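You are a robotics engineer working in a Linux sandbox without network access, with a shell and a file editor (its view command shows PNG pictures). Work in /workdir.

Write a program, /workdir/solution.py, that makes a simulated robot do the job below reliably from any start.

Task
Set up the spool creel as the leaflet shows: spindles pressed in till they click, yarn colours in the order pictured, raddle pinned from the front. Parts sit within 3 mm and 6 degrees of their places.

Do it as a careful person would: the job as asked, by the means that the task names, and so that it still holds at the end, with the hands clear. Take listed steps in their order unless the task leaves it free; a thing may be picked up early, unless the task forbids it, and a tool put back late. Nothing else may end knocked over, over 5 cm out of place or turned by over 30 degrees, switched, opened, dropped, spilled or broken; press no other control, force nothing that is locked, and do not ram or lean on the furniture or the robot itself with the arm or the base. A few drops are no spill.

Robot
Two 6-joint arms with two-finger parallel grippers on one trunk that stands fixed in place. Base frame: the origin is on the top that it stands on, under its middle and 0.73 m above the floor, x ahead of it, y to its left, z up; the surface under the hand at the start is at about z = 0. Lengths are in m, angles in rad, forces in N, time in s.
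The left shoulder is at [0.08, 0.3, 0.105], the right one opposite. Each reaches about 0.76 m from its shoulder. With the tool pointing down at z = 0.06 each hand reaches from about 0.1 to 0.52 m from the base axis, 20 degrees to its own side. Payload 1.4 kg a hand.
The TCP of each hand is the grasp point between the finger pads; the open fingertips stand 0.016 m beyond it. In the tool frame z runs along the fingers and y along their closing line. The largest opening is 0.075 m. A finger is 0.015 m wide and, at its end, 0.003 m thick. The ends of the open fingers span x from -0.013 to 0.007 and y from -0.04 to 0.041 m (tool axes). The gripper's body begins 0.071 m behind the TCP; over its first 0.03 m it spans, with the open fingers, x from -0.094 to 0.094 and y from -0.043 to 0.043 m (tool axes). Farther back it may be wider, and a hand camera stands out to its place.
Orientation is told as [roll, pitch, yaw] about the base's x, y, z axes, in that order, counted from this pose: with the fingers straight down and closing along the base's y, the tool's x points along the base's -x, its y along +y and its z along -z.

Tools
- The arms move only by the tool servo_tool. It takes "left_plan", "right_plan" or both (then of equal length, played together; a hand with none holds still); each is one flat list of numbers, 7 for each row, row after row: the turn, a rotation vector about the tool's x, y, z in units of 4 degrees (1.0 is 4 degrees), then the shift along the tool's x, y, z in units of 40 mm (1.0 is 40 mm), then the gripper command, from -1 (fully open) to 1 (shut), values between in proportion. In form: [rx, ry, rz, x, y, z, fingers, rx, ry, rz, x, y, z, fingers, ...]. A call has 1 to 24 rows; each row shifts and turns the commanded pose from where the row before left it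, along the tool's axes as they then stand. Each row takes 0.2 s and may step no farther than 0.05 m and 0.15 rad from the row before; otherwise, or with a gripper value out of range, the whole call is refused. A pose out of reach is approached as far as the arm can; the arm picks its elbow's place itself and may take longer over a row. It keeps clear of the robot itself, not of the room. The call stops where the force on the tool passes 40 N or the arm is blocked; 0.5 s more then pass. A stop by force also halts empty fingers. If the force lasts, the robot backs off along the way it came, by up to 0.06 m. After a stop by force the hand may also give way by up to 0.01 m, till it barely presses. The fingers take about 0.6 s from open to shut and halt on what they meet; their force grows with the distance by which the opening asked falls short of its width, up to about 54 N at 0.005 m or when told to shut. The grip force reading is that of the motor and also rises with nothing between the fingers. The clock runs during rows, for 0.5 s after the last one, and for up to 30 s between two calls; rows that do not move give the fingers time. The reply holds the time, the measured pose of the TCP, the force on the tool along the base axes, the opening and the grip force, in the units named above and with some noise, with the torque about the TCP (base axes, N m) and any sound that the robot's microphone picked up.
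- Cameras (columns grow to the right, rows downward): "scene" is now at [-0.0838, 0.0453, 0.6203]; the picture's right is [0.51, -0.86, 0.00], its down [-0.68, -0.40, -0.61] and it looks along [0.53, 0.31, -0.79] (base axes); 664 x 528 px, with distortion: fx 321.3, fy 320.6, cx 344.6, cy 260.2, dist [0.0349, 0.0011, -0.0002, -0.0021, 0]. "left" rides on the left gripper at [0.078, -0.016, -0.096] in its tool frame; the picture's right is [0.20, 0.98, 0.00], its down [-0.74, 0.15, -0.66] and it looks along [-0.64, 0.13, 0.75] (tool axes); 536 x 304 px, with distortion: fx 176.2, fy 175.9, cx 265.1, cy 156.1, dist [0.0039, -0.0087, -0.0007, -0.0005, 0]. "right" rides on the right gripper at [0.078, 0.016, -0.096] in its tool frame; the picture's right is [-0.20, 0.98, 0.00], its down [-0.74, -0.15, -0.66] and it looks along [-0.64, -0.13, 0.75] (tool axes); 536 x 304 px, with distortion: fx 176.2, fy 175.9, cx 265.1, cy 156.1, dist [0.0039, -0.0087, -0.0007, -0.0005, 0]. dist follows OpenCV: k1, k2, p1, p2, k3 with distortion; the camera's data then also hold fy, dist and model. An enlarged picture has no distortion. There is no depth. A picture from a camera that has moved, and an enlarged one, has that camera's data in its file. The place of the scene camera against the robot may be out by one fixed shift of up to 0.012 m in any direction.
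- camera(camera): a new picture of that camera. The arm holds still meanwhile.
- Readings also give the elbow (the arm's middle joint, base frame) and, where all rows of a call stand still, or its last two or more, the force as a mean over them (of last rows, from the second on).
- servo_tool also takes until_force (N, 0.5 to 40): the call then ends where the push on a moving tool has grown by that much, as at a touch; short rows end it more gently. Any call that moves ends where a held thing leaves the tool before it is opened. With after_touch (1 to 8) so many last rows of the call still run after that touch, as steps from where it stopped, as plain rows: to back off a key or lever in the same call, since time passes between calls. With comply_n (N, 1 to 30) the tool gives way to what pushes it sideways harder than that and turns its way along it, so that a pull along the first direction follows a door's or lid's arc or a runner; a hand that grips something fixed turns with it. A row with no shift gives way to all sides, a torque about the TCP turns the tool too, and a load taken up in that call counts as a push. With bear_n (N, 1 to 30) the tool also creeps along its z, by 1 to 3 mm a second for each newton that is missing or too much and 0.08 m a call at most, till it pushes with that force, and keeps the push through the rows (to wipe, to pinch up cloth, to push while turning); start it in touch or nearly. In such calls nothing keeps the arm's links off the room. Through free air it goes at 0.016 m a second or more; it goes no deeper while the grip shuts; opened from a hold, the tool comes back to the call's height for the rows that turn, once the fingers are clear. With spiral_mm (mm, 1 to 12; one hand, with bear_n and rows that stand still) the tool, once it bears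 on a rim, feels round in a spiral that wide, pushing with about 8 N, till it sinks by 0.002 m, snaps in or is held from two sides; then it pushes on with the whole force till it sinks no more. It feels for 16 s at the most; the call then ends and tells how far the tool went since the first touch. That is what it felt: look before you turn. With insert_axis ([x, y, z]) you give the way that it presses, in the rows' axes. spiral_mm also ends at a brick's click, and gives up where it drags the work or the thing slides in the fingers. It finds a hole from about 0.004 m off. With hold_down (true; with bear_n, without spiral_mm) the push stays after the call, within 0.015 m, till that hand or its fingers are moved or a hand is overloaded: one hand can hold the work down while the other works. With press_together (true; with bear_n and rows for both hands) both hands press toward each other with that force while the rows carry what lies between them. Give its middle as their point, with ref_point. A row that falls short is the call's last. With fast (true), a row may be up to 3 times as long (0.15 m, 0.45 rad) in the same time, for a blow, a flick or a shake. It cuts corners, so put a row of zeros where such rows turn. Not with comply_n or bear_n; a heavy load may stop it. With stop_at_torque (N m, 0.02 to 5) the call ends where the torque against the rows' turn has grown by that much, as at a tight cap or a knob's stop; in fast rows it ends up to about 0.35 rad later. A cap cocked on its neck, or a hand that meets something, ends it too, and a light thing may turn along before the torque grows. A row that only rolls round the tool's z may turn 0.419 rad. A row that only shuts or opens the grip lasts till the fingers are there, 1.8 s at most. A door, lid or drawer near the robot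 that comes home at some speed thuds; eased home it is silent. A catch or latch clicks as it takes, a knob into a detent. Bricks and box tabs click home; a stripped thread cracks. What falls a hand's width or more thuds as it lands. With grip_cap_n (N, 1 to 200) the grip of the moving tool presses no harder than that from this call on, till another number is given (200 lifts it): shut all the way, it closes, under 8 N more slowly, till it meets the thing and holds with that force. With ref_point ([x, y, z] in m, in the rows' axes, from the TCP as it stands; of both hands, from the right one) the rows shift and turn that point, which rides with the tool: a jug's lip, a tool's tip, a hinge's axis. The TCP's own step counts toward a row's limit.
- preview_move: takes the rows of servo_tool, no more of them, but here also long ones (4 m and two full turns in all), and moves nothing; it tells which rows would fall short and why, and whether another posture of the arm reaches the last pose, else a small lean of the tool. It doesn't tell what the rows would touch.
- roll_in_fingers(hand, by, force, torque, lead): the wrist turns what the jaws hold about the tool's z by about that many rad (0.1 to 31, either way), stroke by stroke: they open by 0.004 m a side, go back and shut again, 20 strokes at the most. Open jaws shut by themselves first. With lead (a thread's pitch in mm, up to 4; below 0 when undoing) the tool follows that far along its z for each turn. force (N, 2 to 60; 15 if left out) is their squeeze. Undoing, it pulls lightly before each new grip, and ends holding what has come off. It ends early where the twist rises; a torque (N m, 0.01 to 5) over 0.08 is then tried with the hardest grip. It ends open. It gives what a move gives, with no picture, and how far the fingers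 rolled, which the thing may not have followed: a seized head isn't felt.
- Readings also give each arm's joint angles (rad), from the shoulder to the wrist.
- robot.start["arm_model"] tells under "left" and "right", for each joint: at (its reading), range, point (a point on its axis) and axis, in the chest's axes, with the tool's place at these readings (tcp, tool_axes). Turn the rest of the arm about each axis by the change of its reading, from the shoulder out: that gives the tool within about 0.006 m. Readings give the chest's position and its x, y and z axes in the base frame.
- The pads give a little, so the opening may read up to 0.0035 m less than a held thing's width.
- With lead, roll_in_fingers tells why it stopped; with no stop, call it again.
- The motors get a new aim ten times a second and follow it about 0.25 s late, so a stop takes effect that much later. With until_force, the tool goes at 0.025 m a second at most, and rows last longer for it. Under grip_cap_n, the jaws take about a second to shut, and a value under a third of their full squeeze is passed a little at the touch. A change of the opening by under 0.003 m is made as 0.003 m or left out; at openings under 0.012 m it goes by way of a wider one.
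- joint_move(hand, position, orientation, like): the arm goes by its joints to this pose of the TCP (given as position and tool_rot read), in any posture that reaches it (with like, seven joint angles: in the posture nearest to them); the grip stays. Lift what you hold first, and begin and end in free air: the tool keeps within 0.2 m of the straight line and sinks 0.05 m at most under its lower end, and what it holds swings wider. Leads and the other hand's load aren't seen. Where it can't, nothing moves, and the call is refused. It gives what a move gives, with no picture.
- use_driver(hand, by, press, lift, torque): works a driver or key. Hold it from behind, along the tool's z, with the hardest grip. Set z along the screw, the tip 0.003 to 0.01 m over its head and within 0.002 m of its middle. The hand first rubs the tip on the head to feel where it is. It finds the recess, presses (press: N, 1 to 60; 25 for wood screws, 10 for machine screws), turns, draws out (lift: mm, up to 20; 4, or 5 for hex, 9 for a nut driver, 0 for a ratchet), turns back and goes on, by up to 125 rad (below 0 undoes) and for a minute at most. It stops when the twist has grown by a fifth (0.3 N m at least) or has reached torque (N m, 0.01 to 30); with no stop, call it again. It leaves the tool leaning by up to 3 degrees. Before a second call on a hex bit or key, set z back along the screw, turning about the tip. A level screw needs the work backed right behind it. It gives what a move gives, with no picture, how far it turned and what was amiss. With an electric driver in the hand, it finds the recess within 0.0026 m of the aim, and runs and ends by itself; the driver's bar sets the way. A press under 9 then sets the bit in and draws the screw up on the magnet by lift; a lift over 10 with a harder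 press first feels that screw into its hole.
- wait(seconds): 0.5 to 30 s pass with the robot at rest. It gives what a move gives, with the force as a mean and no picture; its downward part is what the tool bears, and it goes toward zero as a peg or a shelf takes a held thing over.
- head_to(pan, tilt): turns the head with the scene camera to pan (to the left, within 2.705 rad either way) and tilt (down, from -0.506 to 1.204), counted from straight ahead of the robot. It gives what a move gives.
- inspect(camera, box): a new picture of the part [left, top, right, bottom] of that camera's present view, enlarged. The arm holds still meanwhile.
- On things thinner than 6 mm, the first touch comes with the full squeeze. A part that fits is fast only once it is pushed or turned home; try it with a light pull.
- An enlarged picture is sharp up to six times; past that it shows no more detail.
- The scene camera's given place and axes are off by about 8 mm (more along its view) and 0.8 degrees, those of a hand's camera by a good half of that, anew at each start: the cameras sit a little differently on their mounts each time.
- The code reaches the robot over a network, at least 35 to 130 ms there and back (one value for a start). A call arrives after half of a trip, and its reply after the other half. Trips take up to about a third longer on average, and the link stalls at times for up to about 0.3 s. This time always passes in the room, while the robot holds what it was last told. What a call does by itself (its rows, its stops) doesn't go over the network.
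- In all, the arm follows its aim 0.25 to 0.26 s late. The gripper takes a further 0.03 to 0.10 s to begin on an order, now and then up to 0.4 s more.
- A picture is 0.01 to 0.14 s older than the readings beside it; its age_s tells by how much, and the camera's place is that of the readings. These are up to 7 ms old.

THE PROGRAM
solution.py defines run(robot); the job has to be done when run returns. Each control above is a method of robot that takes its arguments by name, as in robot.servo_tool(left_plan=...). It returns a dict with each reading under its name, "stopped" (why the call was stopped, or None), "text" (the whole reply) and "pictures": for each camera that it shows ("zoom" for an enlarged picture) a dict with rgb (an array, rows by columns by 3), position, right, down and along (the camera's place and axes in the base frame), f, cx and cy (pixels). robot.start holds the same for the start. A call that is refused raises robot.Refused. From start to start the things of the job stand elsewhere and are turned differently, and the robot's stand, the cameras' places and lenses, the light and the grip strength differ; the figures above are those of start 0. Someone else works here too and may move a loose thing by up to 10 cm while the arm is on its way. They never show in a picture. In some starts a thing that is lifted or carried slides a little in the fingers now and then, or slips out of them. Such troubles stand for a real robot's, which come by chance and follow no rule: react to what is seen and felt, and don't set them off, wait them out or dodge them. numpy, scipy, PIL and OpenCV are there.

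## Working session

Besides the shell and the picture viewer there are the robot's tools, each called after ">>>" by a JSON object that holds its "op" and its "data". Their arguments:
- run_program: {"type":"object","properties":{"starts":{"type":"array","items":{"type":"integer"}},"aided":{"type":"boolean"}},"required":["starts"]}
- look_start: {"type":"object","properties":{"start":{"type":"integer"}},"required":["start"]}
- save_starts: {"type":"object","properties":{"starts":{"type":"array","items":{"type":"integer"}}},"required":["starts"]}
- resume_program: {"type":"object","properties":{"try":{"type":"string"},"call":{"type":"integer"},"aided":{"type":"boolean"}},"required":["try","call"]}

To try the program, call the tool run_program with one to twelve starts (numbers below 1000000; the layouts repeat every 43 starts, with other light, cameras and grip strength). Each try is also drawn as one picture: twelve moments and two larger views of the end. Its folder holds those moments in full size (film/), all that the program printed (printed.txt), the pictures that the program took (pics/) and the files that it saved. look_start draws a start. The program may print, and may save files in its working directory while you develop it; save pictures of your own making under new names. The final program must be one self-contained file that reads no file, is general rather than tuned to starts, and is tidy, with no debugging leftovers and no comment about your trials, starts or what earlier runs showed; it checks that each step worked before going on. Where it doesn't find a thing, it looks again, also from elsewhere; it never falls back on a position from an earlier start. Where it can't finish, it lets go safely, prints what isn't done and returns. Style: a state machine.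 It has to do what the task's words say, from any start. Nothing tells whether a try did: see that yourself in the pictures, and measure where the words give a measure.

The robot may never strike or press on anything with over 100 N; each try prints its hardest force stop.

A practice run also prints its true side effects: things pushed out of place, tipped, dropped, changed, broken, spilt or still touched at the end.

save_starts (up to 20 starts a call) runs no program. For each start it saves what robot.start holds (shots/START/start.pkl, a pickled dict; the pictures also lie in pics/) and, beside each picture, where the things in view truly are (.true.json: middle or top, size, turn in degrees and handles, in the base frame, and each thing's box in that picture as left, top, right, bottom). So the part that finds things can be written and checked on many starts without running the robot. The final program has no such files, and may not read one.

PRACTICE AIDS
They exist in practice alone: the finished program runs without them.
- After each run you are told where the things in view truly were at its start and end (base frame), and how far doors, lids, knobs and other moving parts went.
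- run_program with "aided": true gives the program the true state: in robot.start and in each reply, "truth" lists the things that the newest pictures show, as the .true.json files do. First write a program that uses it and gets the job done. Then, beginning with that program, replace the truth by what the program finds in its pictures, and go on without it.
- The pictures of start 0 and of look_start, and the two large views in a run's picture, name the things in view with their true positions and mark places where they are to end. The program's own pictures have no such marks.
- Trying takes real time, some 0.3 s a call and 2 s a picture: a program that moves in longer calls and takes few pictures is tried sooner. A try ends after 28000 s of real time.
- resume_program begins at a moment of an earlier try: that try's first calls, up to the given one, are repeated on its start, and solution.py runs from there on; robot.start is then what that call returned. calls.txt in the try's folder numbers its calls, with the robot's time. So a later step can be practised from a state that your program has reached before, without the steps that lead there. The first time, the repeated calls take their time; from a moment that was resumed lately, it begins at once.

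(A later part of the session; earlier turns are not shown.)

```bash
cd /workdir && cat src/g_look.py src/h_find.py src/i_seat.py
```

```text
# ----------------------------------------------------------------------------------------------
# Measuring things whose place is roughly known
# ----------------------------------------------------------------------------------------------


def sliding(thing, shift, spin=0.0):
    """Spreads of a thing that may lie elsewhere on its level and be turned on it. The raddle's rests raise it a little."""
    upright = thing.kind.round and abs(thing.pose[2, 2]) > 0.9
    return np.array([shift, shift, 0.0015 * (thing.kind is RADDLE), 0, 0, 0 if upright else spin])


def wobbling(shift, lean):
    """Spreads of a thing that may be off in every way."""
    return np.array([shift] * 3 + [lean] * 3)


class Sight:
    """One picture, fitted to the camera's error, the loose things' poses and the grip of a held one.

    loose maps things to their spreads in the room's axes, gripped are those of the held part in
    the tool's axes, and marks are things whose poses are taken as known.
    """

    def __init__(self, room, camera, views, loose=None, gripped=None, marks=None, steady=False, unseen=()):
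        self.camera, self.views, self.view, self.loose = camera, views, views[0], dict(loose or {})
        self.held = camera.held if gripped is not None else None
        self.marks = [t for t in room.things if t.kind in FIXTURES] if marks is None else marks
        self.eye = camera.eye()
        spreads = list(self.loose.values()) + ([gripped] if self.held else [])
        self.used = np.r_[np.ones(6), *spreads] > 0
        covariance = np.diag(np.r_[np.zeros(6), *spreads] ** 2)
        covariance[:6, :6] = camera.spread() * (1e-4 if steady else 1)
        if self.held and gripped[0] < 0.003:
            ray = unit(camera.grip[:3, 3] - camera.seat()[:3, 3])
            across = np.eye(3) - 0.97 * np.outer(ray, ray)
            covariance[-6:-3, -6:-3] = across @ covariance[-6:-3, -6:-3] @ across
        self.covariance = covariance[self.used][:, self.used]

        back = inverse(self.eye)
        self.hiders = [(t, t.kind.shape, back @ t.pose, 0.0002) for t in room.things if t not in unseen and self.shows(t.corners())]
        for arm in room.arms:
            if arm is camera:
                self.hiders.append((arm, gripper_shape(arm.opening), inverse(arm.seat()), 0.0005))
            else:
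                self.hiders += [(arm, shape, back @ link, 0.004) for shape, link in zip(LINKS, arm.links())
                                if self.shows(apply(link, shape.corners()))]
        self.things = list(self.loose) + ([self.held] if self.held else []) + [t for t in self.marks if t not in self.loose and self.shows(t.corners())]
        self.fit, self.support, self.count = None, {}, {}

    def shows(self, corners):
        local = apply(inverse(self.eye), corners)
        pixels = self.view.pixels(local)
        return local[:, 2].max() > 0 and (pixels.max(0) > -20).all() and (pixels.min(0) < self.view.size + 20).all()

    def state(self, x):
        """The camera's pose, the loose things' poses and the grip at the parameters x."""
        steps = np.zeros(len(self.used))
        steps[self.used] = x
        steps = steps.reshape(-1, 6)
        poses = {t: nudged(t.pose @ pose(t.pivot), step) @ pose(-t.pivot) for t, step in zip(self.loose, steps[1:])}
        grip = self.held and nudged(pose(PAD), steps[-1]) @ pose(-PAD) @ self.camera.grip
        return nudged(self.eye, steps[0]), poses, grip

    def scene(self, x):
        eye, poses, grip = self.state(x)
        placed = {t: inverse(eye) @ poses.get(t, t.pose) for t in self.things}
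        if self.held:
            placed[self.held] = inverse(self.camera.seat()) @ grip
        return [(view, t.kind.shape, placed[t], [(shape, placed.get(owner, at), grow) for owner, shape, at, grow in self.hiders if owner is not t])
                for view in self.shown for t in self.things]

    def run(self):
        if not self.things:
            return self
        self.shown, spread = self.views[:1], 0.0
        for x in np.linalg.cholesky(self.covariance).T:
            moves = [self.view.pixels(apply(a[2], t.kind.middle)) - self.view.pixels(apply(b[2], t.kind.middle))
                     for t, a, b in zip(self.things, self.scene(0.01 * x), self.scene(0 * x))]
            spread = spread + (norm(np.array(moves), 1) / 0.01) ** 2
        reach = np.clip(2.5 * np.sqrt(np.min(spread) if not self.loose and not self.held else np.max(spread[:len(self.loose) + bool(self.held)])), 8, 70)
        self.fit = Fit(self.scene, self.covariance).run(int(reach), 12 if reach < 20 else 40)
        self.support, self.count = dict(zip(self.things, self.fit.support)), dict(zip(self.things, self.fit.counts))
        if len(self.views) > 1:
            self.shown = self.views
            self.fit = Fit(self.scene, self.covariance, self.fit.x).run(8, 0)
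        trace_sight(self, reach)  #DEV
        return self

    def share(self, thing):
        """How much of a thing is in the picture and not hidden."""
        whole = visible_edges(None, thing.kind.shape, inverse(self.eye) @ thing.pose)[0]
        return self.count.get(thing, 0) / max(len(whole), 1)

    def sees(self, thing):
        return self.count.get(thing, 0) >= 12 and self.support[thing] >= (0.4 if thing.kind is PIN else 0.55)

    def misses(self, thing):
        """Tells whether a thing that ought to show well doesn't."""
        return self.count.get(thing, 0) >= 40 and self.support[thing] < 0.4 and (thing.kind is BOARD or self.share(thing) > 0.6)

    def agrees(self):
        """Tells whether the picture bears out most of what is known."""
        return sum(self.support[t] * self.count[t] for t in self.things) > max(60, 0.55 * sum(self.count.values()))

    def keep(self):
        """Takes over what the fit has found."""
        eye, poses, grip = self.state(self.fit.x)
        self.camera.learn(self.fit.x[:6], self.fit.covariance[:6, :6])
        for view in self.views:
            view.eye = eye
        for thing, placed in poses.items():
            thing.pose = placed
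        if self.held:
            self.camera.grip = grip
        if self.camera.held:
            self.camera.held.pose = self.camera.tool() @ self.camera.grip


# ----------------------------------------------------------------------------------------------
# Finding things whose place is not known
# ----------------------------------------------------------------------------------------------

DIRECTIONS = 12


def edge_strengths(rgb):
    """How clear an edge is at each pixel, and the angle of its normal."""
    xx = xy = yy = level = 0
    for channel in cv2.split(rgb):
        smooth = cv2.GaussianBlur(channel.astype(np.float32), (0, 0), 0.6)
        across, down = (cv2.Sobel(smooth, -1, *order, scale=0.25) for order in ((1, 0), (0, 1)))
        xx, xy, yy, level = xx + across * across, xy + across * down, yy + down * down, level + smooth / 3
    slope = np.sqrt((xx + yy + np.hypot(xx - yy, 2 * xy)) / 2) / (level + 50)
    return np.dstack([np.clip((slope - 0.04) / 0.14, 0, 1), np.arctan2(2 * xy, xx - yy) / 2])


def edge_maps(rgb):
    """For each direction, how much more clearly than round about an edge runs near each pixel."""
    clear, angle = cv2.split(in_bands(edge_strengths, rgb))
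    maps = np.zeros((DIRECTIONS, *np.add(clear.shape, 2)), np.int8)
    for k in range(DIRECTIONS):
        near = cv2.dilate(clear * np.exp(-8 * np.sin(angle - k * np.pi / DIRECTIONS) ** 2), np.ones((3, 3)))
        maps[k, 1:-1, 1:-1] = 100 * (near - 0.6 * cv2.GaussianBlur(near, (0, 0), 6))
    return maps


def in_bands(function, rows):
    """Applies a function to a long array bit by bit, which spares memory."""
    return np.concatenate([function(band) for band in np.array_split(rows, 12)])


def table_grid(centre, radius, step):
    """A square of points on the table, row by row."""
    ticks = np.arange(-int(radius / step), int(radius / step) + 1) * step
    return np.stack(np.meshgrid(centre[0] + ticks, centre[1] + ticks, [0.0], indexing="ij"), -1)[:, :, 0]


def tint(colours, table):
    """Redness, blueness and lightness of colours, counted from the table's."""
    red, green, blue = np.moveaxis(np.log((colours + np.float32(4)) / np.float32(table + 4)), -1, 0)
    return np.stack([red - green, blue - green, (red + green) / 2], -1)


def tint_miss(seen, wanted):
    """How far tints are from the nearest wanted one, where 1 is as far as light and shade can take them."""
    least = np.float32(np.inf)
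    for one in np.float32(wanted):
        weights = np.float32([1, 0.7, 0.22]) / (0.1 + 0.25 * norm(one[:2]))
        least = np.minimum(least, np.square(seen - one) @ np.square(weights))
    return np.sqrt(least)


def yarn_of(seen):
    return min(YARNS, key=lambda name: tint_miss(seen, [YARNS[name]]))


class Scan:
    """Searches a view, round about a point of the table, for things that rest on a level."""

    def __init__(self, room, camera, view, centre, radius):
        self.room, self.camera, self.view, self.centre, self.radius = room, camera, view, centre, radius
        self.edges, self.likeness = {}, {}
        points = table_grid(centre, max(radius, 0.2), 0.015).reshape(-1, 3)
        colours = view.sample(view.project(points[room.shows(view, points)]))
        wooden = colours[(colours[:, 0] > 1.1 * colours[:, 1]) & (colours[:, 1] > 1.25 * colours[:, 2])]
        self.table = np.median(wooden, 0) if len(wooden) else view.rgb.mean((0, 1))

    def tints_at(self, points):
        return tint(self.view.sample(self.view.project(points)), self.table)

    def tints_of(self, thing, skip=()):
        points = apply(thing.pose, thing.kind.core)
        shown = self.room.shows(self.view, points, [thing, *skip])
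        return self.tints_at(points[shown] if shown.any() else points)

    def scores(self, kind, placed, offsets):
        """How well a kind's edges and colours meet those in the view, for a pose shifted by each of the offsets."""
        view, back = self.view, inverse(self.view.eye)
        depth = apply(back @ placed, kind.middle)[2]
        points, tangents = visible_edges(None, kind.shape, back @ placed, most=70)
        if depth < 0.05 or len(points) < 12:
            return np.zeros(len(offsets))
        scale = 0.5 ** (max(0, round(2 * np.log2(view.f * kind.grain / depth / 3))) / 2)
        if (scale, kind) not in self.likeness:
            small = cv2.resize(view.rgb, None, fx=scale, fy=scale, interpolation=cv2.INTER_AREA)
            self.edges[scale] = self.edges[scale] if scale in self.edges else edge_maps(small)
            self.likeness = {key: image for key, image in self.likeness.items() if key[1] is kind}
            self.likeness[scale, kind] = np.pad(in_bands(lambda band: np.exp(-tint_miss(tint(band, self.table), kind.tints) ** 2), small), 1)

        def cells(points):
            x, y, z = (apply(back @ placed, points).T[:, None] + (offsets @ back[:3, :3].T).T[..., None]).astype(np.float32)
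            z = view.f * scale / np.maximum(z, 0.02)
            return tuple(np.clip(v * z + (middle + 0.5) * scale + 1, 0, size - 1).astype(int)
                         for v, middle, size in zip((y, x), view.centre[::-1], self.edges[scale].shape[1:]))

        _, normals = edge_normals(view, back @ placed, points, tangents)
        directions = np.round(np.arctan2(normals[:, 1], normals[:, 0]) * DIRECTIONS / np.pi).astype(int) % DIRECTIONS
        return self.edges[scale][(directions, *cells(points))].mean(1) / 100 * np.sqrt(self.likeness[scale, kind][cells(kind.core[:24])].mean(1))

    def guesses(self, kind):
        """Poses at which a kind may rest, on the table or on the base, the likeliest first."""
        found, grid = [], table_grid(self.centre, self.radius, kind.grain)
        on_board = np.zeros(grid.shape[:2], bool)
        for board in self.room.of(BOARD) if kind in PARTS else ():
            on_board = (np.abs(apply(inverse(board.pose), grid)[..., :2]) < BOARD.shape.high[:2]).all(-1)
        for rest, raised in itertools.product(kind.rests, np.unique(on_board)):
            rest = shifted(rest, EZ * BOARD_TOP * raised)
            middle = apply(rest, kind.middle)
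            reach = norm(apply(rest, kind.corners)[:, :2] - middle[:2], 1).max()
            alike = cv2.medianBlur(np.uint8(tint_miss(self.tints_at(grid + EZ * middle[2]), kind.tints) < 0.8), 3)
            spots = grid[(cv2.dilate(alike, np.ones((5, 5))) > 0) & (grid[..., 0] > -0.1) & (on_board == raised)]
            spots = spots[self.room.shows(self.view, spots + EZ * middle[2]) | (reach > 0.1)]
            cells = np.unique(np.round(spots / max(0.08, 2 * reach)), axis=0, return_inverse=True)[1].ravel()
            upright = abs(rest[2, 2]) > 0.8
            period = 2 * np.pi / (len(kind.turns) if upright else 1)
            count = 1 if upright and kind.round else int(period * reach / kind.grain / 1.2)
            for yaw, cell in itertools.product(np.arange(count) * period / count, np.unique(cells)):
                if kind not in (BOARD, LEAFLET, BLOCK) or abs(wrapped(yaw)) < 0.8:
                    here = spots[cells == cell]
                    placed = pose(here.mean(0), turn(EZ * yaw)) @ shifted(rest, -middle * (1, 1, 0))
                    scores = self.scores(kind, placed, here - here.mean(0))
                    found += [(scores[k], shifted(placed, here[k] - here.mean(0))) for k in np.argsort(-scores)[:6]]
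        chosen = []
        for score, placed in sorted(found, key=lambda entry: -entry[0])[:1000]:
            near = [other for other in chosen if norm(apply(placed, kind.middle) - apply(other, kind.middle)) < 0.025]
            if score > 0.15 and len(near) < 2 and len(chosen) < 40 and not any(kind.alike(placed, other, 2 * kind.grain) for other in near):
                chosen.append(placed)
        return chosen

    def confirm(self, kind, guess, base=None, old=None):
        """Fits a kind near a guess; returns the thing and how well it shows. old is a thing that it may be."""
        thing, room = Thing(kind, guess), self.room
        thing.sit_in(base)
        family = [other for other in room.things if old and old in (other, other.base)]
        if room.crowded(thing, 0.006, family):
            return thing, 0.0
        shift = 0.002 if base else kind.grain
        spreads = sliding(thing, shift, 2 * shift / norm(kind.corners[-1] - kind.middle))
        sight = Sight(room, self.camera, [self.view], {thing: spreads}, marks=[], steady=bool(room.things), unseen=family).run()
        thing.pose = sight.state(sight.fit.x)[1][thing]
        tints = self.tints_of(thing, family)
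        thing.colour = yarn_of(np.median(tints, 0)) if kind is SPOOL else None
        alike = (tint_miss(tints, [YARNS[thing.colour]] if thing.colour else kind.tints) < 1).mean()
        from_behind = kind is LEAFLET and apply(inverse(thing.pose), self.view.eye[:3, 3])[0] > -0.1
        if room.crowded(thing, 0.002, family) or sight.share(thing) < 0.4 or from_behind:
            return thing, 0.0
        return thing, sight.support[thing] * min(1, 0.4 + alike)

    def find(self, kind, most, old=None):
        """Yields up to so many things of a kind, those that show best first, each one after the last is in the room."""
        slots = [(base.pose @ slot, base) for base in self.room.things for part, slot in base.kind.slots if part is kind]
        for guesses in (slots, None):
            if guesses is None and most > 0:
                guesses = [(guess, None) for guess in self.guesses(kind)]
            while guesses and most > 0:
                rated = sorted((self.confirm(kind, guess, base, old) for guess, base in guesses), key=lambda entry: -entry[1])
                thing, rating = rated[0]
                trace_found(thing, rating)  #DEV
                if rating < (0.55 if thing.base or old else 0.68 if kind in PARTS else 0.62):
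                    break
                yield thing
                most -= 1
                guesses = [(other.pose, other.base) for other, rating in rated[1:] if rating > 0.4]

    def read_leaflet(self, leaflet):
        """The yarn colours that the leaflet's view from above has at the base's holes, or None."""
        angles = np.arange(12) * np.pi / 6
        discs = on_leaflet((HOLES[:, None] + 0.015 * np.c_[np.cos(angles), np.sin(angles)]).reshape(-1, 2))
        margin = on_leaflet(np.c_[np.full(9, 0.13), np.linspace(-0.15, 0.15, 9)])
        points = apply(leaflet.pose, np.vstack([discs, margin]))
        if not self.room.shows(self.view, points, [leaflet]).all():
            return None
        tints = self.tints_at(points)
        printed = np.median(tints[:len(discs)].reshape(len(HOLES), -1, 3), 1) - np.median(tints[len(discs):], 0)
        real = PAPER + printed * (1.45, 1.45, 1.1)
        colours = [yarn_of(one) for one in real]
        note('leaflet', colours, tint_miss(real, SPOOL.tints))  #DEV
        return colours if len(set(colours)) == len(HOLES) and tint_miss(real, SPOOL.tints).max() < 1.5 else None


class Clutter:
    """How near points are to whatever stands on the table and is no part of the kit."""

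    STEP, LEVELS = 0.01, 24

    def __init__(self, scan):
        room, view = scan.room, scan.view
        scan.edges.clear()
        grid = table_grid(scan.centre, scan.radius + 0.1, self.STEP)
        columns = (grid[:, :, None] + np.outer(np.arange(self.LEVELS) * self.STEP, EZ)).reshape(-1, 3)
        strange = cv2.dilate(in_bands(lambda band: self.unlike_table(tint(band, scan.table)), view.smooth), np.ones((9, 9)))
        solid = in_bands(lambda points: (view.sample(view.project(points), strange) > 0) & room.shows(view, points), columns)
        solid = np.cumprod(solid.reshape(-1, self.LEVELS), 1) > 0
        feet = grid.reshape(-1, 3)
        solid[(feet[:, 0] < 0.1) | ~solid[:, 2]] = False
        for arm in room.arms:
            solid[norm(feet - arm.stand[:3, 3], 1) < 0.13] = False
        for thing in room.things:
            solid[thing.kind.shape.distance(apply(inverse(thing.pose), feet)) < 0.025] = False
        solid[0, 0] = True
        self.origin = grid[0, 0]
        self.distances = ndimage.distance_transform_edt(~solid.reshape(*grid.shape[:2], -1)) * self.STEP

    @staticmethod
    def unlike_table(tints):
        contrast = cv2.morphologyEx(tints[..., 2], cv2.MORPH_GRADIENT, np.ones((3, 3)))
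        return np.uint8((norm(tints[..., :2], -1) > 0.25) | (contrast > 0.25))

    def distance(self, points):
        cells = np.clip(np.round((points - self.origin) / self.STEP).astype(int), 0, np.array(self.distances.shape) - 1)
        return self.distances[tuple(cells.T)] + norm(points - self.origin - cells * self.STEP, 1) - self.STEP


# ----------------------------------------------------------------------------------------------
# Where the parts go
# ----------------------------------------------------------------------------------------------

class Seat:
    """A place on the base for a part. under lists the seats of the parts that it goes onto."""

    def __init__(self, name, kind, board, spot, under=(), colour=None):
        self.name, self.kind, self.board, self.spot, self.under, self.colour = name, kind, board, spot, under, colour
        self.part, self.spin, self.setbacks = None, np.eye(4), 0

    def takes(self, part):
        return part.kind is self.kind and part.colour == self.colour and not part.home

    def loose(self):
        """The seated parts that it goes onto, with how far they may be from where they were seen last."""
        return {seat.part: np.array([0.0002] * 3 + [0.008, 0.008, 0 if seat.kind.round else 0.01]) for seat in self.under[:1] if self.kind is not RADDLE}

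    def pose(self):
        """The part's pose at home, moved over to the spindle's tip or the post's hole as they truly stand."""
        home = self.board.pose @ self.spot @ self.spin
        if self.kind is SPOOL:
            return shifted(home, (apply(self.under[0].part.pose, EZ * 0.106) - apply(home, EZ * 0.08)) * (1, 1, 0))
        if self.kind is PIN:
            return shifted(home, apply(self.under[0].part.pose, EZ * POST_EYE) - apply(home, EZ * 0.02))
        return home

    def place(self):
        home = self.pose()
        return Place(home, home[:3, 2] * (self.kind.mouths[0] + 0.015), [self.board] + [seat.part for seat in self.under])


def seats_as_pictured(board, colours):
    """The seats for each step of the leaflet; within a step, those farthest from the robot come first."""
    holes = np.argsort(-HOLES[:, 0], kind="stable")
    spindles = [Seat(f"spindle {k + 1}", SPINDLE, board, pose((*HOLES[k], 0.01))) for k in holes]
    spools = [Seat(f"{colours[k]} spool", SPOOL, board, pose((*HOLES[k], 0.036)), [under], colours[k]) for k, under in zip(holes, spindles)]
    posts = [Seat(f"{side} post", POST, board, pose((*at, 0.008))) for side, at in zip(("left", "right"), SOCKETS)]
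    raddle = Seat("raddle", RADDLE, board, pose((SOCKETS[0, 0], 0, 0.061)), posts)
    pins = [Seat(f"{side} pin", PIN, board, post.spot @ pose((0.02, 0, POST_EYE), turn(-EY * np.pi / 2)), [post, raddle])
            for side, post in zip(("left", "right"), posts)]
    return [spindles, spools, posts, [raddle], pins]


def source_of(part, room):
    """The place that a part is taken from: out of a fixture along its own z, else straight up."""
    way = part.pose[:3, 2] * (part.kind.mouths[0] + 0.01) if part.base else EZ * 0.027
    return Place(part.pose, way, room.things)


def stopovers(part, room):
    """Free places on the table where a part can be put down to be taken anew, the nearest first."""
    spots = table_grid((0.3, 0), 0.8, 0.04).reshape(-1, 3)
    reach = np.min([np.abs(norm(spots - arm.stand[:3, 3], 1) - 0.33) for arm in room.arms], 0)
    space = np.min([thing.kind.shape.distance(apply(inverse(thing.pose), spots)) for thing in room.things if thing is not part]
                   + [room.clutter.distance(spots + EZ * 0.02), spots[:, 0] - 0.03], 0) - norm(part.kind.corners[-1] - part.kind.middle)
    merit = np.minimum(space, 0.08) - 0.4 * reach - 0.1 * norm(spots - part.middle, 1)
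    chosen = []
    for k in np.argsort(-merit):
        if space[k] > 0.015 and len(chosen) < 4 and all(norm(spots[k] - other) > 0.1 for other in chosen):
            chosen.append(spots[k])
    for spot, rest in itertools.product(chosen, part.kind.rests):
        upright = rest[2, 2] > 0.9
        for yaw in range(0, 360 // len(part.kind.turns) if upright else 360, 30):
            placed = pose(spot, turn(EZ * yaw * DEG)) @ shifted(rest, -apply(rest, part.kind.middle) * (1, 1, 0))
            yield Place(placed, EZ * 0.027, [part])
```

```bash
cd /workdir && cat src/j_skills.py dev_trace.py
```

```text
# ----------------------------------------------------------------------------------------------
# Handling one part with one arm
# ----------------------------------------------------------------------------------------------

FIRM_GRIP = np.array([0.001, 0.0003, 0.001, 0.005, 0.015, 0.005])
LOOSE_GRIP = np.array([0.004, 0.0005, 0.004, 0.01, 0.08, 0.02])
SLIPPED_GRIP = np.array([0.008, 0.0005, 0.012, 0.015, 0.25, 0.03])


class Hand:
    """The skills of an arm that is guided by its own camera. refuge is the last pose at which it was clear."""

    def __init__(self, room, arm):
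        self.room, self.arm, self.refuge = room, arm, None

    def travel(self, goal, opening=None):
        arm = self.arm
        opening = arm.asked if opening is None else opening
        way = self.room.way(arm, goal, arm.opening if arm.held else max(opening, arm.opening))
        if way is None:
            raise Setback("there is no clear way")
        self.refuge = None
        arm.sweep(*way, opening=opening)
        self.refuge = arm.tool()

    def get_clear(self):
        """Backs out of whatever the hand has got into; returns the part that has left its fingers, if one has."""
        arm, slipped = self.arm, None
        if arm.held:
            arm.set_fingers(0, free=False)
            if arm.opening < 0.003:
                slipped, arm.held = arm.held, None
        if self.refuge is not None and norm(gap(arm.tool(), self.refuge)[:3]) > 0.004:
            arm.slide(self.refuge, 0.005)
        return slipped

    def views(self, close):
        return [self.arm.picture(), self.arm.picture_of(close)]

    def measure(self, part, shifts, near=()):
        """Measures a part that stands or lies up to about so far from its known place, and those near it."""
        views = self.views(part.corners())
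        for shift in shifts:
            loose = {thing: sliding(thing, shift, min(20 * shift, 0.15)) for thing in (part, *near)}
            sight = Sight(self.room, self.arm, views, loose).run()
            missed = [thing for thing in near if sight.misses(thing)] if sight.sees(part) else [part]
            if not missed:
                sight.keep()
                return sight
        raise Lost(missed[0])

    def size_up(self, part):
        """Measures a part and its neighbours before the fingers go between them."""
        near = [thing for thing in self.room.things
                if thing is not part and thing.kind in PARTS and not thing.base and norm(thing.middle - part.middle) < 0.16]
        self.measure(part, (0.003, 0.01), near)

    def check_grip(self, close=None, loose=None, board=None):
        """Measures how the held part sits in the fingers, along with the things on the base that it is to meet."""
        arm, part, loose = self.arm, self.arm.held, loose or {}
        if arm.opening < 0.003:
            raise Lost(part)
        views = self.views(part.corners() if close is None else close)
        for grip in (FIRM_GRIP, LOOSE_GRIP, SLIPPED_GRIP):
            sight = Sight(self.room, arm, views, loose, grip, board and [board]).run()
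            if board and sight.misses(board):
                raise Lost(board)
            if sight.sees(part):
                return sight.keep()
        raise Setback(f"the {part.name} doesn't show in the fingers")

    def grasp(self, part, grasp, source):
        """From the standoff, closes on the part and takes it out of its place."""
        arm, tool = self.arm, grasp.tool
        arm.settle(part.pose @ tool @ pose(-EZ * 0.022), within=0.002, calls=2)
        self.measure(part, (0.001, 0.004))
        for _ in range(4):
            arm.settle(part.pose @ tool, PAD, 0.001, calls=3)
            self.measure(part, (0.001, 0.004))
            miss = gap(pose(PAD), inverse(arm.tool()) @ part.pose @ tool @ pose(PAD))
            if norm(miss[:3]) < 0.0015 and norm(miss[3:]) < 0.03:
                break
        note('pre-close', miss * 1000, part.local[:3, 3] * 1000 if part.base else '')  #DEV
        arm.set_fingers(0, free=False, grip_cap_n=part.kind.squeeze)
        if not -0.005 < arm.opening - grasp.width < 0.002:
            self.let_go(grasp.width + SLACK)
            raise Lost(part)
        part.sit_in(None)
        arm.held, arm.grip = part, nudged(pose(PAD), miss * (1, 0, 1, 0, 1, 0)) @ pose(-PAD) @ inverse(tool)
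        g0 = arm.grip  #DEV
        self.refuge = shifted(arm.tool(), source.way)
        if arm.slide(self.refuge, 0.005)["stopped"]:
            raise Setback(f"the {part.name} doesn't come free")
        self.check_grip()
        note('grip off', gap(g0, arm.grip) * 1000, 'w', arm.opening * 1000)  #DEV

    def let_go(self, opening):
        """Opens the fingers and backs them off."""
        self.arm.set_fingers(opening)
        self.arm.held, self.refuge = None, self.arm.tool() @ pose(-EZ * STANDOFF)
        self.arm.slide(self.refuge)

    def set_down(self, goal, opening):
        """Lowers the held part onto the table at a pose and lets go of it."""
        arm, part = self.arm, self.arm.held
        self.check_grip()
        arm.settle(shifted(goal, EZ * 0.005) @ inverse(arm.grip), part.kind.middle @ arm.grip[:3, :3].T + arm.grip[:3, 3], 0.002)
        arm.slide(shifted(arm.tool(), -EZ * 0.008), 0.002, free=False)
        arm.relax()
        self.let_go(opening)
        part.pose = goal
        self.measure(part, (0.003, 0.01))

    def offset(self, goal):
        """Where the held part's feet are, in the frame of its goal."""
        part = self.arm.held
        return apply(inverse(goal) @ part.pose, part.kind.feet) - part.kind.feet

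    def hover(self, seat, height, within, aside=(0, 0)):
        """Holds the part at a height over its seat, by sight."""
        arm, part = self.arm, self.arm.held
        for _ in range(4):
            arm.settle(seat.pose() @ pose((*aside, height)) @ inverse(arm.grip), arm.grip[:3, 3], within,
                       0.005 if len(part.kind.feet) > 1 else 0.015, 4)
            self.watch(seat)
            if norm(self.offset(seat.pose())[:, :2] - aside, 1).max() < 1.5 * within:
                return

    def watch(self, seat):
        part = self.arm.held
        close = apply(part.pose, part.kind.corners.clip((-0.02, -0.08, 0), (0.02, 0.08, 0.03)))
        self.check_grip(np.vstack([close, apply(seat.pose(), [EZ * part.kind.mouths[0]])]), seat.loose(), seat.board)
        note('   at', (self.offset(seat.pose()) * 1000).ravel(), gap(np.eye(4), inverse(seat.pose()) @ part.pose)[3:] / DEG, 'F', self.arm.force)  #DEV

    def stir(self, seat, mouth):
        """Lowers the part through a mouth, circling lightly so that it finds its way in."""
        arm, kind, goal = self.arm, self.arm.held.kind, seat.pose()
        shares = np.minimum(np.arange(1, 25) / 20, 1)
        angles, widths = 2 * np.pi * 3 * shares, np.sqrt(np.sin(np.pi * shares).clip(0))
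        heights = 0.001 - (kind.lead + 0.003) * shares - np.r_[np.zeros(20), 0.001, 0.002, 0.002, 0.002]
        heights += mouth - self.offset(goal)[:, 2].mean()
        steps = np.hstack([np.outer(values, goal[:3, 2]) for values in (heights, kind.stir[2] * widths * np.sin(1.6 * angles))])
        shifts = (kind.stir[:2] * widths[:, None] * np.c_[np.cos(angles), np.sin(angles)]) @ goal[:3, :2].T
        arm.steer(arm.grip[:3, 3], steps, shifts, free=False)

    def enter(self, seat, mouth):
        """Brings the part through a mouth, which it meets at that height over its seat.

        The camera judges distance least well, so the attempts spread along its line of sight.
        """
        arm, kind = self.arm, self.arm.held.kind
        ray = unit(-apply(inverse(seat.pose()), arm.eye()[:3, 3])[:2])
        for attempt, farther in enumerate((0, 1, -1, 2, 0, -2, 1, -1)):
            self.hover(seat, mouth + 0.003, 0.0007, 0.0013 * farther * ray)
            self.stir(seat, mouth)
            self.watch(seat)
            above = self.offset(seat.pose())[:, 2].max() - mouth
            note('RES', kind.name, attempt, 'above %.1f' % (above * 1000), 'IN' if above < -kind.lead - 0.0015 else 'OUT')  #DEV
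            if above < -kind.lead - 0.0015:
                return
            arm.slide(shifted(arm.tool(), seat.pose()[:3, 2] * 0.005), 0.003)
        raise Setback(f"the {arm.held.name} doesn't go in")

    def insert(self, seat):
        """From above its seat, puts the held part in and presses it home."""
        arm, kind = self.arm, self.arm.held.kind
        self.watch(seat)
        arm.clicked = False
        for mouth in kind.mouths:
            self.enter(seat, mouth)
        goal = seat.pose()
        home = shifted(arm.tool(), -goal[:3, 2] * self.offset(goal)[:, 2].mean())
        arm.slide(home, 0.005, free=False)
        if not arm.clicked:
            arm.press(home, arm.grip[:3, 3], -goal[:3, 2], kind.push)
        arm.relax()
        if not arm.clicked:
            self.watch(seat)
            if kind is SPINDLE or self.offset(seat.pose())[:, 2].max() > 0.006:
                raise Setback(f"the {arm.held.name} doesn't go home")

    def check_seated(self, seat, part):
        """Measures a part that has been let go; tells whether it is home."""
        views, along = self.views(part.corners()), np.abs(seat.pose()[:3, 2]).round()
        part.pose = seat.pose()
        for shift in (0.0007, 0.004):
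            spreads = np.r_[np.maximum(shift, 0.003 * along), 15 * shift * (1 - part.kind.round * along)]
            sight = Sight(self.room, self.arm, views, {part: spreads, **seat.loose()}, marks=[seat.board]).run()
            if sight.sees(part):
                sight.keep()
                miss = apply(inverse(seat.pose()) @ part.pose, part.kind.feet) - part.kind.feet
                note('FINAL', part.name, miss.ravel() * 1000, gap(seat.pose(), part.pose)[3:] / DEG)  #DEV
                return np.abs(miss).max() < 0.003 and miss[:, 2].max() < 0.002 and angle_between(part.pose[:3, 2], seat.pose()[:3, 2]) < 5 * DEG
        raise Lost(part)
import sys, os, time, pickle, resource
_t0=time.time()
np.set_printoptions(precision=2,suppress=True,linewidth=200)
_log=open('out.txt','w',buffering=1); _n={'pic':0,'call':0,'t':0}
def note(*a): print('[%d %.0fs]'%(_n['call'],_n['t']),*a,file=_log)
def trace_call(arm,path,options,reply):
    _n['t']=reply['t']
    e=gap(tool_pose(path[-1]),arm.read)
    extra={k:v for k,v in reply.items() if not k.startswith(('left_','right_','chest','head')) and k not in('t','text','pictures','stopped','truth') and 'allow' not in k and 'stops' not in k}
    if options or reply['stopped'] or extra or VERBOSE:
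        note('  ',arm.name[0],len(path),'rows',{k:v for k,v in options.items() if k!='insert_axis'} or '','err',e[:3]*1000,((path[-1]-arm.q)*1000).round().astype(int),'F',arm.force,'w %.1f'%(arm.opening*1000),'g',reply[arm.name+'_grasp_force'],(reply['stopped'] or '')[:90].replace('stopped in row','').replace('; the commanded pose is',''),list(extra.values()) or '')
def trace_sight(s,reach):
    if not s.marks and len(s.views)==1: return
    ims=[]
    for v in s.views:
        k=1.5 if v.size[0]<700 else 1; im=cv2.resize(v.rgb,None,fx=k,fy=k,interpolation=cv2.INTER_CUBIC); ims.append(im)
        for view,shape,P,h in s.scene(s.fit.x):
            if view is not v: continue
            pts,_=visible_edges(view,shape,P,h,600)
            for u in view.pixels(apply(P,pts)): cv2.circle(im,tuple((((u+.5)*k-.5)*16).astype(int).tolist()),12,(0,255,255),-1,cv2.LINE_AA,4)
    im=np.hstack(ims); v=s.view
    _n['pic']+=1; cv2.putText(im,str(_n['pic']),(4,18),0,0.6,(255,0,255),2); cv2.imwrite('fit%03d.jpg'%_n['pic'],im[:,:,::-1],[1,85])
    x=np.zeros(len(s.used)); x[s.used]=s.fit.x; x=x.reshape(-1,6)*np.r_[[1000]*3,[1/DEG]*3]
    note('   pic',_n['pic'],s.camera.name[0],'f%d r%d'%(v.f,reach),' '.join('%s %.2f/%d'%(t.kind.name.split()[-1],s.support[t],s.count[t]) for t in s.things if s.count[t]),'|',' '.join(str(r.round(1)) for r in x))
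class Counting:
    def __init__(s,r): s._r=r; s.start=r.start; s.Refused=r.Refused
    def __getattr__(s,k):
        f=getattr(s._r,k)
        def g(**kw):
            _n['call']+=1; r=f(**kw); trace_truth(r); return r
        return g
VERBOSE=False
_truth={}
def trace_truth(r):
    T=r.get('truth'); T=T.get('things',T) if isinstance(T,dict) else T
    for t in T or ():
        key=(t['name'],tuple(t['centre']),t.get('yaw'),t.get('tilt'))
        if key not in _truth and _n['call']>1: note('   true',t['name'].replace(' warp',''),(np.array(t['centre'])*1000).round(1),t.get('yaw'),t.get('tilt'))
        _truth[key]=1
_mosaic=Camera.mosaic
def mosaic(s,n):
    v=_mosaic(s,n); cv2.imwrite('mos%04d.png'%_n['call'],v.rgb[:,:,::-1])
    pickle.dump((s.name,v.f,v.centre,v.eye),open('mos%04d.pkl'%_n['call'],'wb'))
    if JOB: save_job(JOB[0],JOB[0].survey,'mj')
    return v
Camera.mosaic=mosaic; JOB=[]
START=int(os.getcwd().split('start')[-1].split('_')[0]) if 'start' in os.getcwd() else 0

def trace_found(t,q): note('FOUND' if q>0.62 else '   found?',t.name,'%.2f'%q,(t.middle*1000).round(),'yaw %.0f'%(yaw_of(t.pose)/DEG),'lying'*bool(abs(t.pose[2,2])<.5),'in '+t.base.name if t.base else '')
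def describe(g):
    z=g.tool[:3,2]; ax=g.tool[:3,0]
    return 'tilt %.0f w%.0f at %s'%(np.degrees(np.arctan2(-g.tool[2,0],-g.tool[2,2])),g.width*1000,(apply(g.tool,PAD)*1000).round())
def _named(): return {id(v):k for k,v in globals().items() if isinstance(v,(Kind,type))}
def save_job(job,state,tag='ck'):
    names=_named()
    class P(pickle.Pickler):
        def persistent_id(s,o): return 'ROBOT' if o is job.robot else names.get(id(o))
    with open(tag+'%04d.pkl'%_n['call'],'wb') as f: P(f).dump((job,state.__name__,dict(_n)))
def load_job(path,robot):
    class U(pickle.Unpickler):
        def persistent_load(s,k): return robot if k=='ROBOT' else globals()[k]
    return U(open(path,'rb')).load()
STOP=lambda job,state: False
class Stop(BaseException): pass
def trace_state(job,state):
    note('STATE',state.__name__,'cpu %.0f wall %.0f mem %.0f'%(time.process_time(),time.time()-_t0,resource.getrusage(0).ru_maxrss/1024))
    if state.__name__ in('choose','recover','insert','carry'): save_job(job,state)
    if STOP(job,state): raise Stop()
RESUME=None; PREPARE=lambda job: None
def run(robot):
    robot=Counting(robot)
    if RESUME:
        import glob
        job,name,n=load_job(glob.glob('/workdir/runs/%s*/ck%04d.pkl'%RESUME)[0],robot); _n['call']=n['call']; state=getattr(job,name)
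        if job.hold: job.hold=job.hold._replace(grasp=min(job.part.kind.grasps,key=lambda g:np.abs(g.tool-job.hold.grasp.tool).sum()))
        PREPARE(job)
    else: job=Job(robot); state=job.survey
    JOB.append(job)
    try: job.run(state)
    except Stop: print('stopped for practice')
    except Exception:
        import traceback; note(traceback.format_exc()); print(traceback.format_exc()[-1500:])
```

```bash
cd /workdir && cat src/k_job.py
```

```text
# ----------------------------------------------------------------------------------------------
# Keeping track of where everything is
# ----------------------------------------------------------------------------------------------

READY = np.array([0, -0.1, 0.03, 1.2, 0, 0])
KIT_RADIUS = 0.65


class Workshop:
    """The robot and what it knows of its table."""

    def __init__(self, robot):
        self.arms = [Arm(robot, "left"), Arm(robot, "right")]
        self.head, self.room = Head(robot), Room(self.arms)
        self.hands = {arm: Hand(self.room, arm) for arm in self.arms}
        self.board = self.colours = None
        self.unseen = np.zeros((0, 3))

    def unfold(self):
        """Lifts both hands over all that stands on the table and swings them out of the head's view."""
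        for arm in self.arms:
            arm.sweep(READY, np.r_[arm.parked[0], READY[1:]], arm.parked)

    def park(self, arm):
        if np.abs(arm.q - arm.parked).max() > 0.1:
            self.hands[arm].travel(arm.parked)

    def use(self, arm):
        """Makes room for an arm, sees to it that its errors are known, and returns its hand."""
        for other in self.arms:
            if other is not arm:
                self.park(other)
        if not arm.calibrated:
            self.calibrate(arm)
        return self.hands[arm]

    def calibrate(self, arm):
        """Learns an arm's errors from pictures of the known things, taken in several postures."""
        local = apply(inverse(self.board.pose), arm.stand[:3, 3])
        towards = apply(self.board.pose, (0, np.clip(local[1], -0.25, 0), 0)) - arm.stand[:3, 3]
        ahead = np.array([np.arctan2(towards[1], towards[0]), 0, 0, 0, 0, 0]) + (norm(towards) > 0.5) * np.array([0, 0.2, 0, -0.4, 0, 0])
        postures = [(0, -0.1, 0.05, 1.2, 0, 0), (0.2, 0.25, -0.2, 0.9, -0.4, 0.7), (-0.2, 0, 0.1, 0.9, 0.4, -0.7),
                    (0, -0.3, 0.1, 1.2, 0, 0.3), (0.3, -0.2, 0, 1.3, 0, -0.3), (-0.3, -0.2, 0, 1.3, 0, 0)]
        good, fingers = 0, False
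        for q in ahead + postures:
            while self.room.clearance(arm, q[None], WIDEST)[0] < FAR - 0.002 and q[1] > -0.5:
                q[1] -= 0.1
            self.hands[arm].travel(q)
            fingers = fingers or arm.fit_fingers(arm.picture(arm.size * (0.24, 0.3), arm.size * (0.75, 0.8)))
            sight = Sight(self.room, arm, [arm.picture()], marks=self.room.things).run()
            if sight.agrees():
                sight.keep()
                good += 1
            if good == 3:
                arm.calibrated = True
                return
        arm.covariance = arm.covariance + arm.first_covariance
        raise Lost(self.board)

    def find_board(self):
        """Searches the head's view for the base, from which everything else is then measured."""
        view = self.head.mosaic(3)
        self.room.things += itertools.islice(Scan(self.room, self.head, view, (0.3, 0), 0.8).find(BOARD, 1), 1)
        for self.board in self.room.things:
            Sight(self.room, self.head, [view], {self.board: sliding(self.board, 0.005, 0.02)}).run().keep()
            self.forget_table()
            scan = self.review(self.head, view, self.board.middle, KIT_RADIUS)
            others = {thing: sliding(thing, 0.002, 0.02) for thing in self.room.things if thing is not self.board and not thing.base}
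            Sight(self.room, self.head, [view], others, marks=[self.board]).run().keep()
            self.room.clutter = Clutter(scan)
            return True
        return False

    def forget_table(self):
        """Counts all of the table round the base that an arm can work on as not seen yet."""
        points = table_grid(self.board.middle, KIT_RADIUS, 0.03).reshape(-1, 3)
        away = np.min([norm(points - arm.stand[:3, 3], 1) for arm in self.arms], 0)
        behind = apply(inverse(self.board.pose), points)[:, 0] > 0.35
        self.unseen = points[(away > 0.08) & (away < 0.68) & (points[:, 0] > -0.03) & ~behind] + EZ * 0.03

    def review(self, camera, view, centre, radius):
        """Brings what is known of a part of the table up to date from a view."""
        room = self.room
        standing = [thing for thing in room.things if not any(thing is arm.held for arm in self.arms)]
        sight = Sight(room, camera, [view], marks=standing).run()
        if sight.agrees():
            sight.keep()
        scan = Scan(room, camera, view, centre, radius)
        for thing in standing:
            if sight.misses(thing) and not thing.home and norm(thing.middle[:2] - centre[:2]) < radius + 0.1:
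                self.follow(thing, scan)
        for kind, count in KIT.items():
            if kind in PARTS or not room.clutter or kind is LEAFLET:
                for thing in scan.find(kind, count - len(room.of(kind))):
                    room.things.append(thing)
        for leaflet in room.of(LEAFLET):
            self.colours = self.colours or scan.read_leaflet(leaflet)
        seen = room.shows(view, self.unseen, room.things) & (np.abs(self.unseen - centre)[:, :2].max(1) < radius)
        self.unseen = self.unseen[~seen]
        return scan

    def follow(self, thing, scan):
        """Finds a thing anew that doesn't show at its place; a part that isn't near is forgotten."""
        found, rating = scan.confirm(thing.kind, thing.pose, thing.base, thing)
        if rating < 0.6 and thing.kind in FIXTURES:
            found = next(scan.find(thing.kind, 1, thing), thing)
        if rating >= 0.6 or thing.kind in FIXTURES:
            thing.pose = found.pose
        else:
            self.room.things.remove(thing)

    def relocate(self, fixture):
        """Finds a fixture that has been moved, with the head's camera or else with a hand's."""
        before = fixture.pose
        for arm in self.arms:
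            self.park(arm)
        self.review(self.head, self.head.mosaic(3), fixture.middle, 0.2)
        if fixture.pose is before and any(arm.calibrated for arm in self.arms):
            self.look_at(fixture.middle)

    def look_at(self, target, radius=0.2):
        """Reviews the table round a point with a hand's camera; tells whether one could get there."""
        busy = [arm for arm in self.arms if arm.held]
        for arm in busy or sorted(self.arms, key=lambda one: norm(target - one.stand[:3, 3]) - 0.1 * one.calibrated):
            if len(self.room.viewpoints(arm, target, 0.3)):
                hand = self.use(arm)
                for q in self.room.viewpoints(arm, target, 0.3)[:3]:
                    if self.room.way(arm, q, arm.opening):
                        hand.travel(q)
                        self.review(arm, arm.mosaic(2), target, radius)
                        return True
        return False

    def look_further(self, wanted):
        """Looks at the unseen part of the table that is most wanted; tells whether there was one.

        wanted gives a weight for each of some points.
        """
        weights = (norm(self.unseen[:, None] - self.unseen, -1) < 0.12) @ wanted(self.unseen)
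        if weights.max(initial=0) < 3:
            return False
        target = self.unseen[weights.argmax()]
        self.unseen = self.unseen[norm(self.unseen - target, 1) > 0.05]
        if not self.look_at(target):
            self.unseen = self.unseen[norm(self.unseen - target, 1) > 0.1]
        return True


# ----------------------------------------------------------------------------------------------
# The job: a state machine. Each state is a method that returns the next state.
# ----------------------------------------------------------------------------------------------

PATIENCE = 8


class Job:
    def __init__(self, robot):
        self.robot, self.shop = robot, Workshop(robot)
        self.room = self.shop.room
        self.steps = []
        self.seat = self.part = self.hold = self.stopover = self.lost = None
        self.setbacks = self.searches = self.checks = 0

    @property
    def seats(self):
        return [seat for step in self.steps for seat in step]

    @property
    def hand(self):
        return self.shop.hands[self.hold.arm]

    @property
    def holding(self):
        return self.hold is not None and self.hold.arm.held is not None

    def run(self, state):
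        while state:
            trace_state(self, state)  #DEV
            try:
                state = state()
            except (Setback, self.robot.Refused) as trouble:
                state = self.note_setback(trouble, state)

    def note_setback(self, trouble, state):
        print(f"Setback in '{state.__name__}': {trouble}")
        note('SETBACK', state.__name__, trouble)  #DEV
        self.setbacks += 1
        self.lost = getattr(trouble, "thing", self.lost)
        if self.seat:
            self.seat.setbacks += 1
        if state in (self.give_up, self.finish):
            return self.report
        if self.setbacks > 5 * PATIENCE or (self.seat.setbacks if self.seat else self.setbacks) > PATIENCE:
            return self.give_up
        return self.recover if self.shop.board else self.survey

    def survey(self):
        """Finds the kit with the head's camera, turning the head until the base is in view."""
        shop = self.shop
        shop.unfold()
        for pan in (None, 0.0, 0.8, -0.8):
            if pan is not None:
                shop.head.turn_to(pan, 0.95)
            if shop.find_board():
                return self.look_round
        return self.give_up

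    def look_round(self):
        """Looks into the corners near the parts that were hidden from the head, and reads the leaflet."""
        shop = self.shop
        middles = np.array([thing.middle for thing in self.room.things if thing.kind in PARTS or thing is shop.board])
        if shop.look_further(lambda points: 1.0 * (norm(points[:, None] - middles, -1).min(1, initial=1) < 0.2)):
            return self.look_round
        if not shop.colours:
            leaflets = [apply(leaflet.pose, on_leaflet(np.zeros((1, 2)))[0]) for leaflet in self.room.of(LEAFLET)]
            shop.look_at(leaflets[0] if leaflets else apply(shop.board.pose, (0.2, 0, 0.05)), 0.3)
        if not shop.colours:
            raise Setback("the leaflet can't be read")
        self.steps = seats_as_pictured(shop.board, shop.colours)
        return self.choose

    def choose(self):
        """Takes up the next seat of the leaflet's first step that isn't done."""
        waiting = next(filter(None, ([seat for seat in step if not seat.part] for step in self.steps)), None)
        if not waiting:
            return self.check_all
        self.seat = min(waiting, key=lambda seat: seat.setbacks)
        return self.plan if any(map(self.seat.takes, self.room.things)) else self.search

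    def search(self):
        """Looks for a part for the seat: where it was last, then from the head, then all over the table."""
        shop = self.shop

        def found():
            return any(map(self.seat.takes, self.room.things))

        last = self.part.middle * (1, 1, 0) if self.part and self.seat.takes(self.part) else None
        if last is not None and shop.look_at(last + EZ * 0.03) and found():
            return self.plan
        for arm in shop.arms:
            shop.park(arm)
        shop.review(shop.head, shop.head.mosaic(3), shop.board.middle, KIT_RADIUS)
        hidden = shop.unseen
        shop.forget_table()
        centre = last if last is not None else hidden.mean(0) if len(hidden) else shop.board.middle
        while not found() and shop.look_further(lambda points: 1 / (0.5 + 2 * norm(points - centre, 1))):
            pass
        if not found():
            self.seat.setbacks += PATIENCE // 2
            raise Setback(f"no part for the {self.seat.name} is to be found")
        return self.plan

    def plan(self):
        """Chooses the part, the arm and the grasp, with a stopover on the table if no grasp suits both ends."""
        room, seat = self.room, self.seat
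        parts = sorted(filter(seat.takes, room.things), key=lambda part: norm(part.middle - seat.pose()[:3, 3]))[:4]
        ways = [(arm, grasp, grasp.cost + 0.4 * (norm(arm.q - arm.parked) < 0.1) + arm.trouble[seat, k])
                for arm in room.arms for k, grasp in enumerate(seat.kind.grasps)]
        endings = [(cost + room.hold(arm, parts[0], grasp, seat.place()).cost, arm, grasp) for arm, grasp, cost in ways]
        endings = sorted((ending for ending in endings if ending[0] < np.inf), key=lambda ending: ending[0])
        best, self.stopover = np.inf, None
        for (cost, arm, grasp), part in itertools.product(endings, parts):
            if cost + 0.6 < best:
                hold = room.hold(arm, part, grasp, source_of(part, room), True)
                if cost + hold.cost < best:
                    best, self.part, self.hold = cost + hold.cost, part, hold
        if best > 9 and endings:
            best = self.plan_stopover(parts, ways, endings, best)
        if best == np.inf:
            raise Setback(f"no grasp gets a part to the {seat.name}")
        note('CHOOSE', seat.name, self.hold.arm.name, describe(self.hold.grasp), 'cost %.1f' % best, 'via' if self.stopover else '')  #DEV
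        return self.reach

    def plan_stopover(self, parts, ways, endings, best):
        room = self.room
        for part in parts[:2]:
            starts = [(cost, room.hold(arm, part, grasp, source_of(part, room), True)) for arm, grasp, cost in ways]
            starts = sorted(((cost + hold.cost, hold) for cost, hold in starts if hold.cost < np.inf), key=lambda start: start[0])[:6]
            for place in stopovers(part, room) if starts else ():
                first, hold = min(((cost + room.hold(hold.arm, part, hold.grasp, place).cost, hold) for cost, hold in starts), key=lambda start: start[0])
                if first + endings[0][0] < best:
                    second = min(cost + room.hold(arm, part, grasp, place, True).cost for cost, arm, grasp in endings[:12])
                    if first + second < best:
                        best, self.part, self.hold, self.stopover = first + second, part, hold, place
        return best

    def reach(self):
        """Brings the open fingers before the part and measures it from there."""
        hold, part = self.hold, self.part
        hand = self.shop.use(hold.arm)
        part.pose = hold.tool @ inverse(hold.grasp.tool)
        hold.arm.trouble[self.seat, [grasp is hold.grasp for grasp in part.kind.grasps].index(True)] += 0.5
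        hand.travel(hold.arm.joints(hold.tool @ pose(-EZ * STANDOFF)), hold.grasp.width + SLACK)
        hand.size_up(part)
        if self.room.hold(hold.arm, part, hold.grasp, source_of(part, self.room), True).cost == np.inf:
            raise Setback(f"there is no room for the fingers at the {part.name}")
        return self.grasp

    def grasp(self):
        self.hand.grasp(self.part, self.hold.grasp, source_of(self.part, self.room))
        return self.set_down if self.stopover else self.carry

    def carry(self):
        """Takes the part, as it now sits in the fingers, to just before its seat."""
        arm, seat = self.hold.arm, self.seat
        hold = self.room.hold(arm, self.part, self.hold.grasp, seat.place(), grip=arm.grip)
        if hold.cost == np.inf:
            return self.set_down
        seat.spin = seat.spin @ pose(rotation=(inverse(seat.pose()) @ hold.tool @ arm.grip)[:3, :3])
        self.hand.travel(arm.joints(shifted(hold.tool, seat.place().way)))
        return self.insert

    def insert(self):
        self.hand.insert(self.seat)
        return self.release

    def release(self):
        """Lets go of the seated part and checks that it stays home."""
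        seat, part = self.seat, self.part
        self.hand.let_go(self.hold.grasp.width + RELEASE)
        part.sit_in(seat.board)
        if not self.hand.check_seated(seat, part):
            raise Setback(f"the {part.name} is not home")
        seat.part, part.home = part, True
        return self.choose

    def set_down(self):
        """Puts the held part on the table, from where it is taken anew."""
        arm, grasp = self.hold.arm, self.hold.grasp
        places = itertools.chain([self.stopover] if self.stopover else [], stopovers(self.part, self.room))
        holds = ((self.room.hold(arm, self.part, grasp, place, grip=arm.grip), place) for place in places)
        hold, place = next(((hold, place) for hold, place in holds if hold.cost < 6), (None, None))
        self.stopover = None
        if not hold:
            raise Setback(f"there is no place to put the {self.part.name} down")
        self.hand.travel(arm.joints(shifted(hold.tool, place.way)))
        self.hand.set_down(hold.tool @ arm.grip, grasp.width + SLACK)
        return self.choose if self.seat.setbacks <= PATIENCE else self.finish

    def recover(self):
        """Gets the hand clear, finds out what it holds and where a lost thing is, and goes on from there."""
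        shop, lost, self.lost = self.shop, self.lost, None
        for hand in shop.hands.values():
            slipped = hand.get_clear()
            lost = slipped or lost
        if lost and lost.kind in PARTS and not lost.home:
            lost.sit_in(None)
            self.room.things[:] = [thing for thing in self.room.things if thing is not lost]
        if lost:
            shop.look_at(lost.middle * (1, 1, 0) + EZ * 0.03) if lost.kind in PARTS else shop.relocate(lost)
        if self.holding:
            self.hand.check_grip()
            return self.carry if self.seat.setbacks % 3 and not self.stopover else self.set_down
        return self.choose if self.steps else self.look_round

    def check_all(self):
        """Parks the arms and checks from the head that every part is still in its seat."""
        shop = self.shop
        self.seat = None
        for arm in shop.arms:
            shop.park(arm)
        sight = Sight(self.room, shop.head, [shop.head.picture_of(shop.board.corners(), 0.12)], marks=self.room.things).run()
        note('CHECK', {seat.name: (round(sight.support.get(seat.part, 0), 2), round(sight.share(seat.part), 1)) for seat in self.seats})  #DEV
        return self.finish

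    def give_up(self):
        """Puts down what is held."""
        if self.holding:
            self.seat.setbacks += PATIENCE
            self.hand.get_clear()
        if self.holding:
            self.set_down()
        return self.finish

    def finish(self):
        for arm in self.shop.arms:
            if not arm.held:
                self.shop.park(arm)
        return self.report

    def report(self):
        missing = [seat.name for seat in self.seats if not seat.part] if self.steps else ["all of it"]
        print("Not done: " + ", ".join(missing) if missing else "The creel is set up.")


def run(robot):
    job = Job(robot)
    job.run(job.survey)
```

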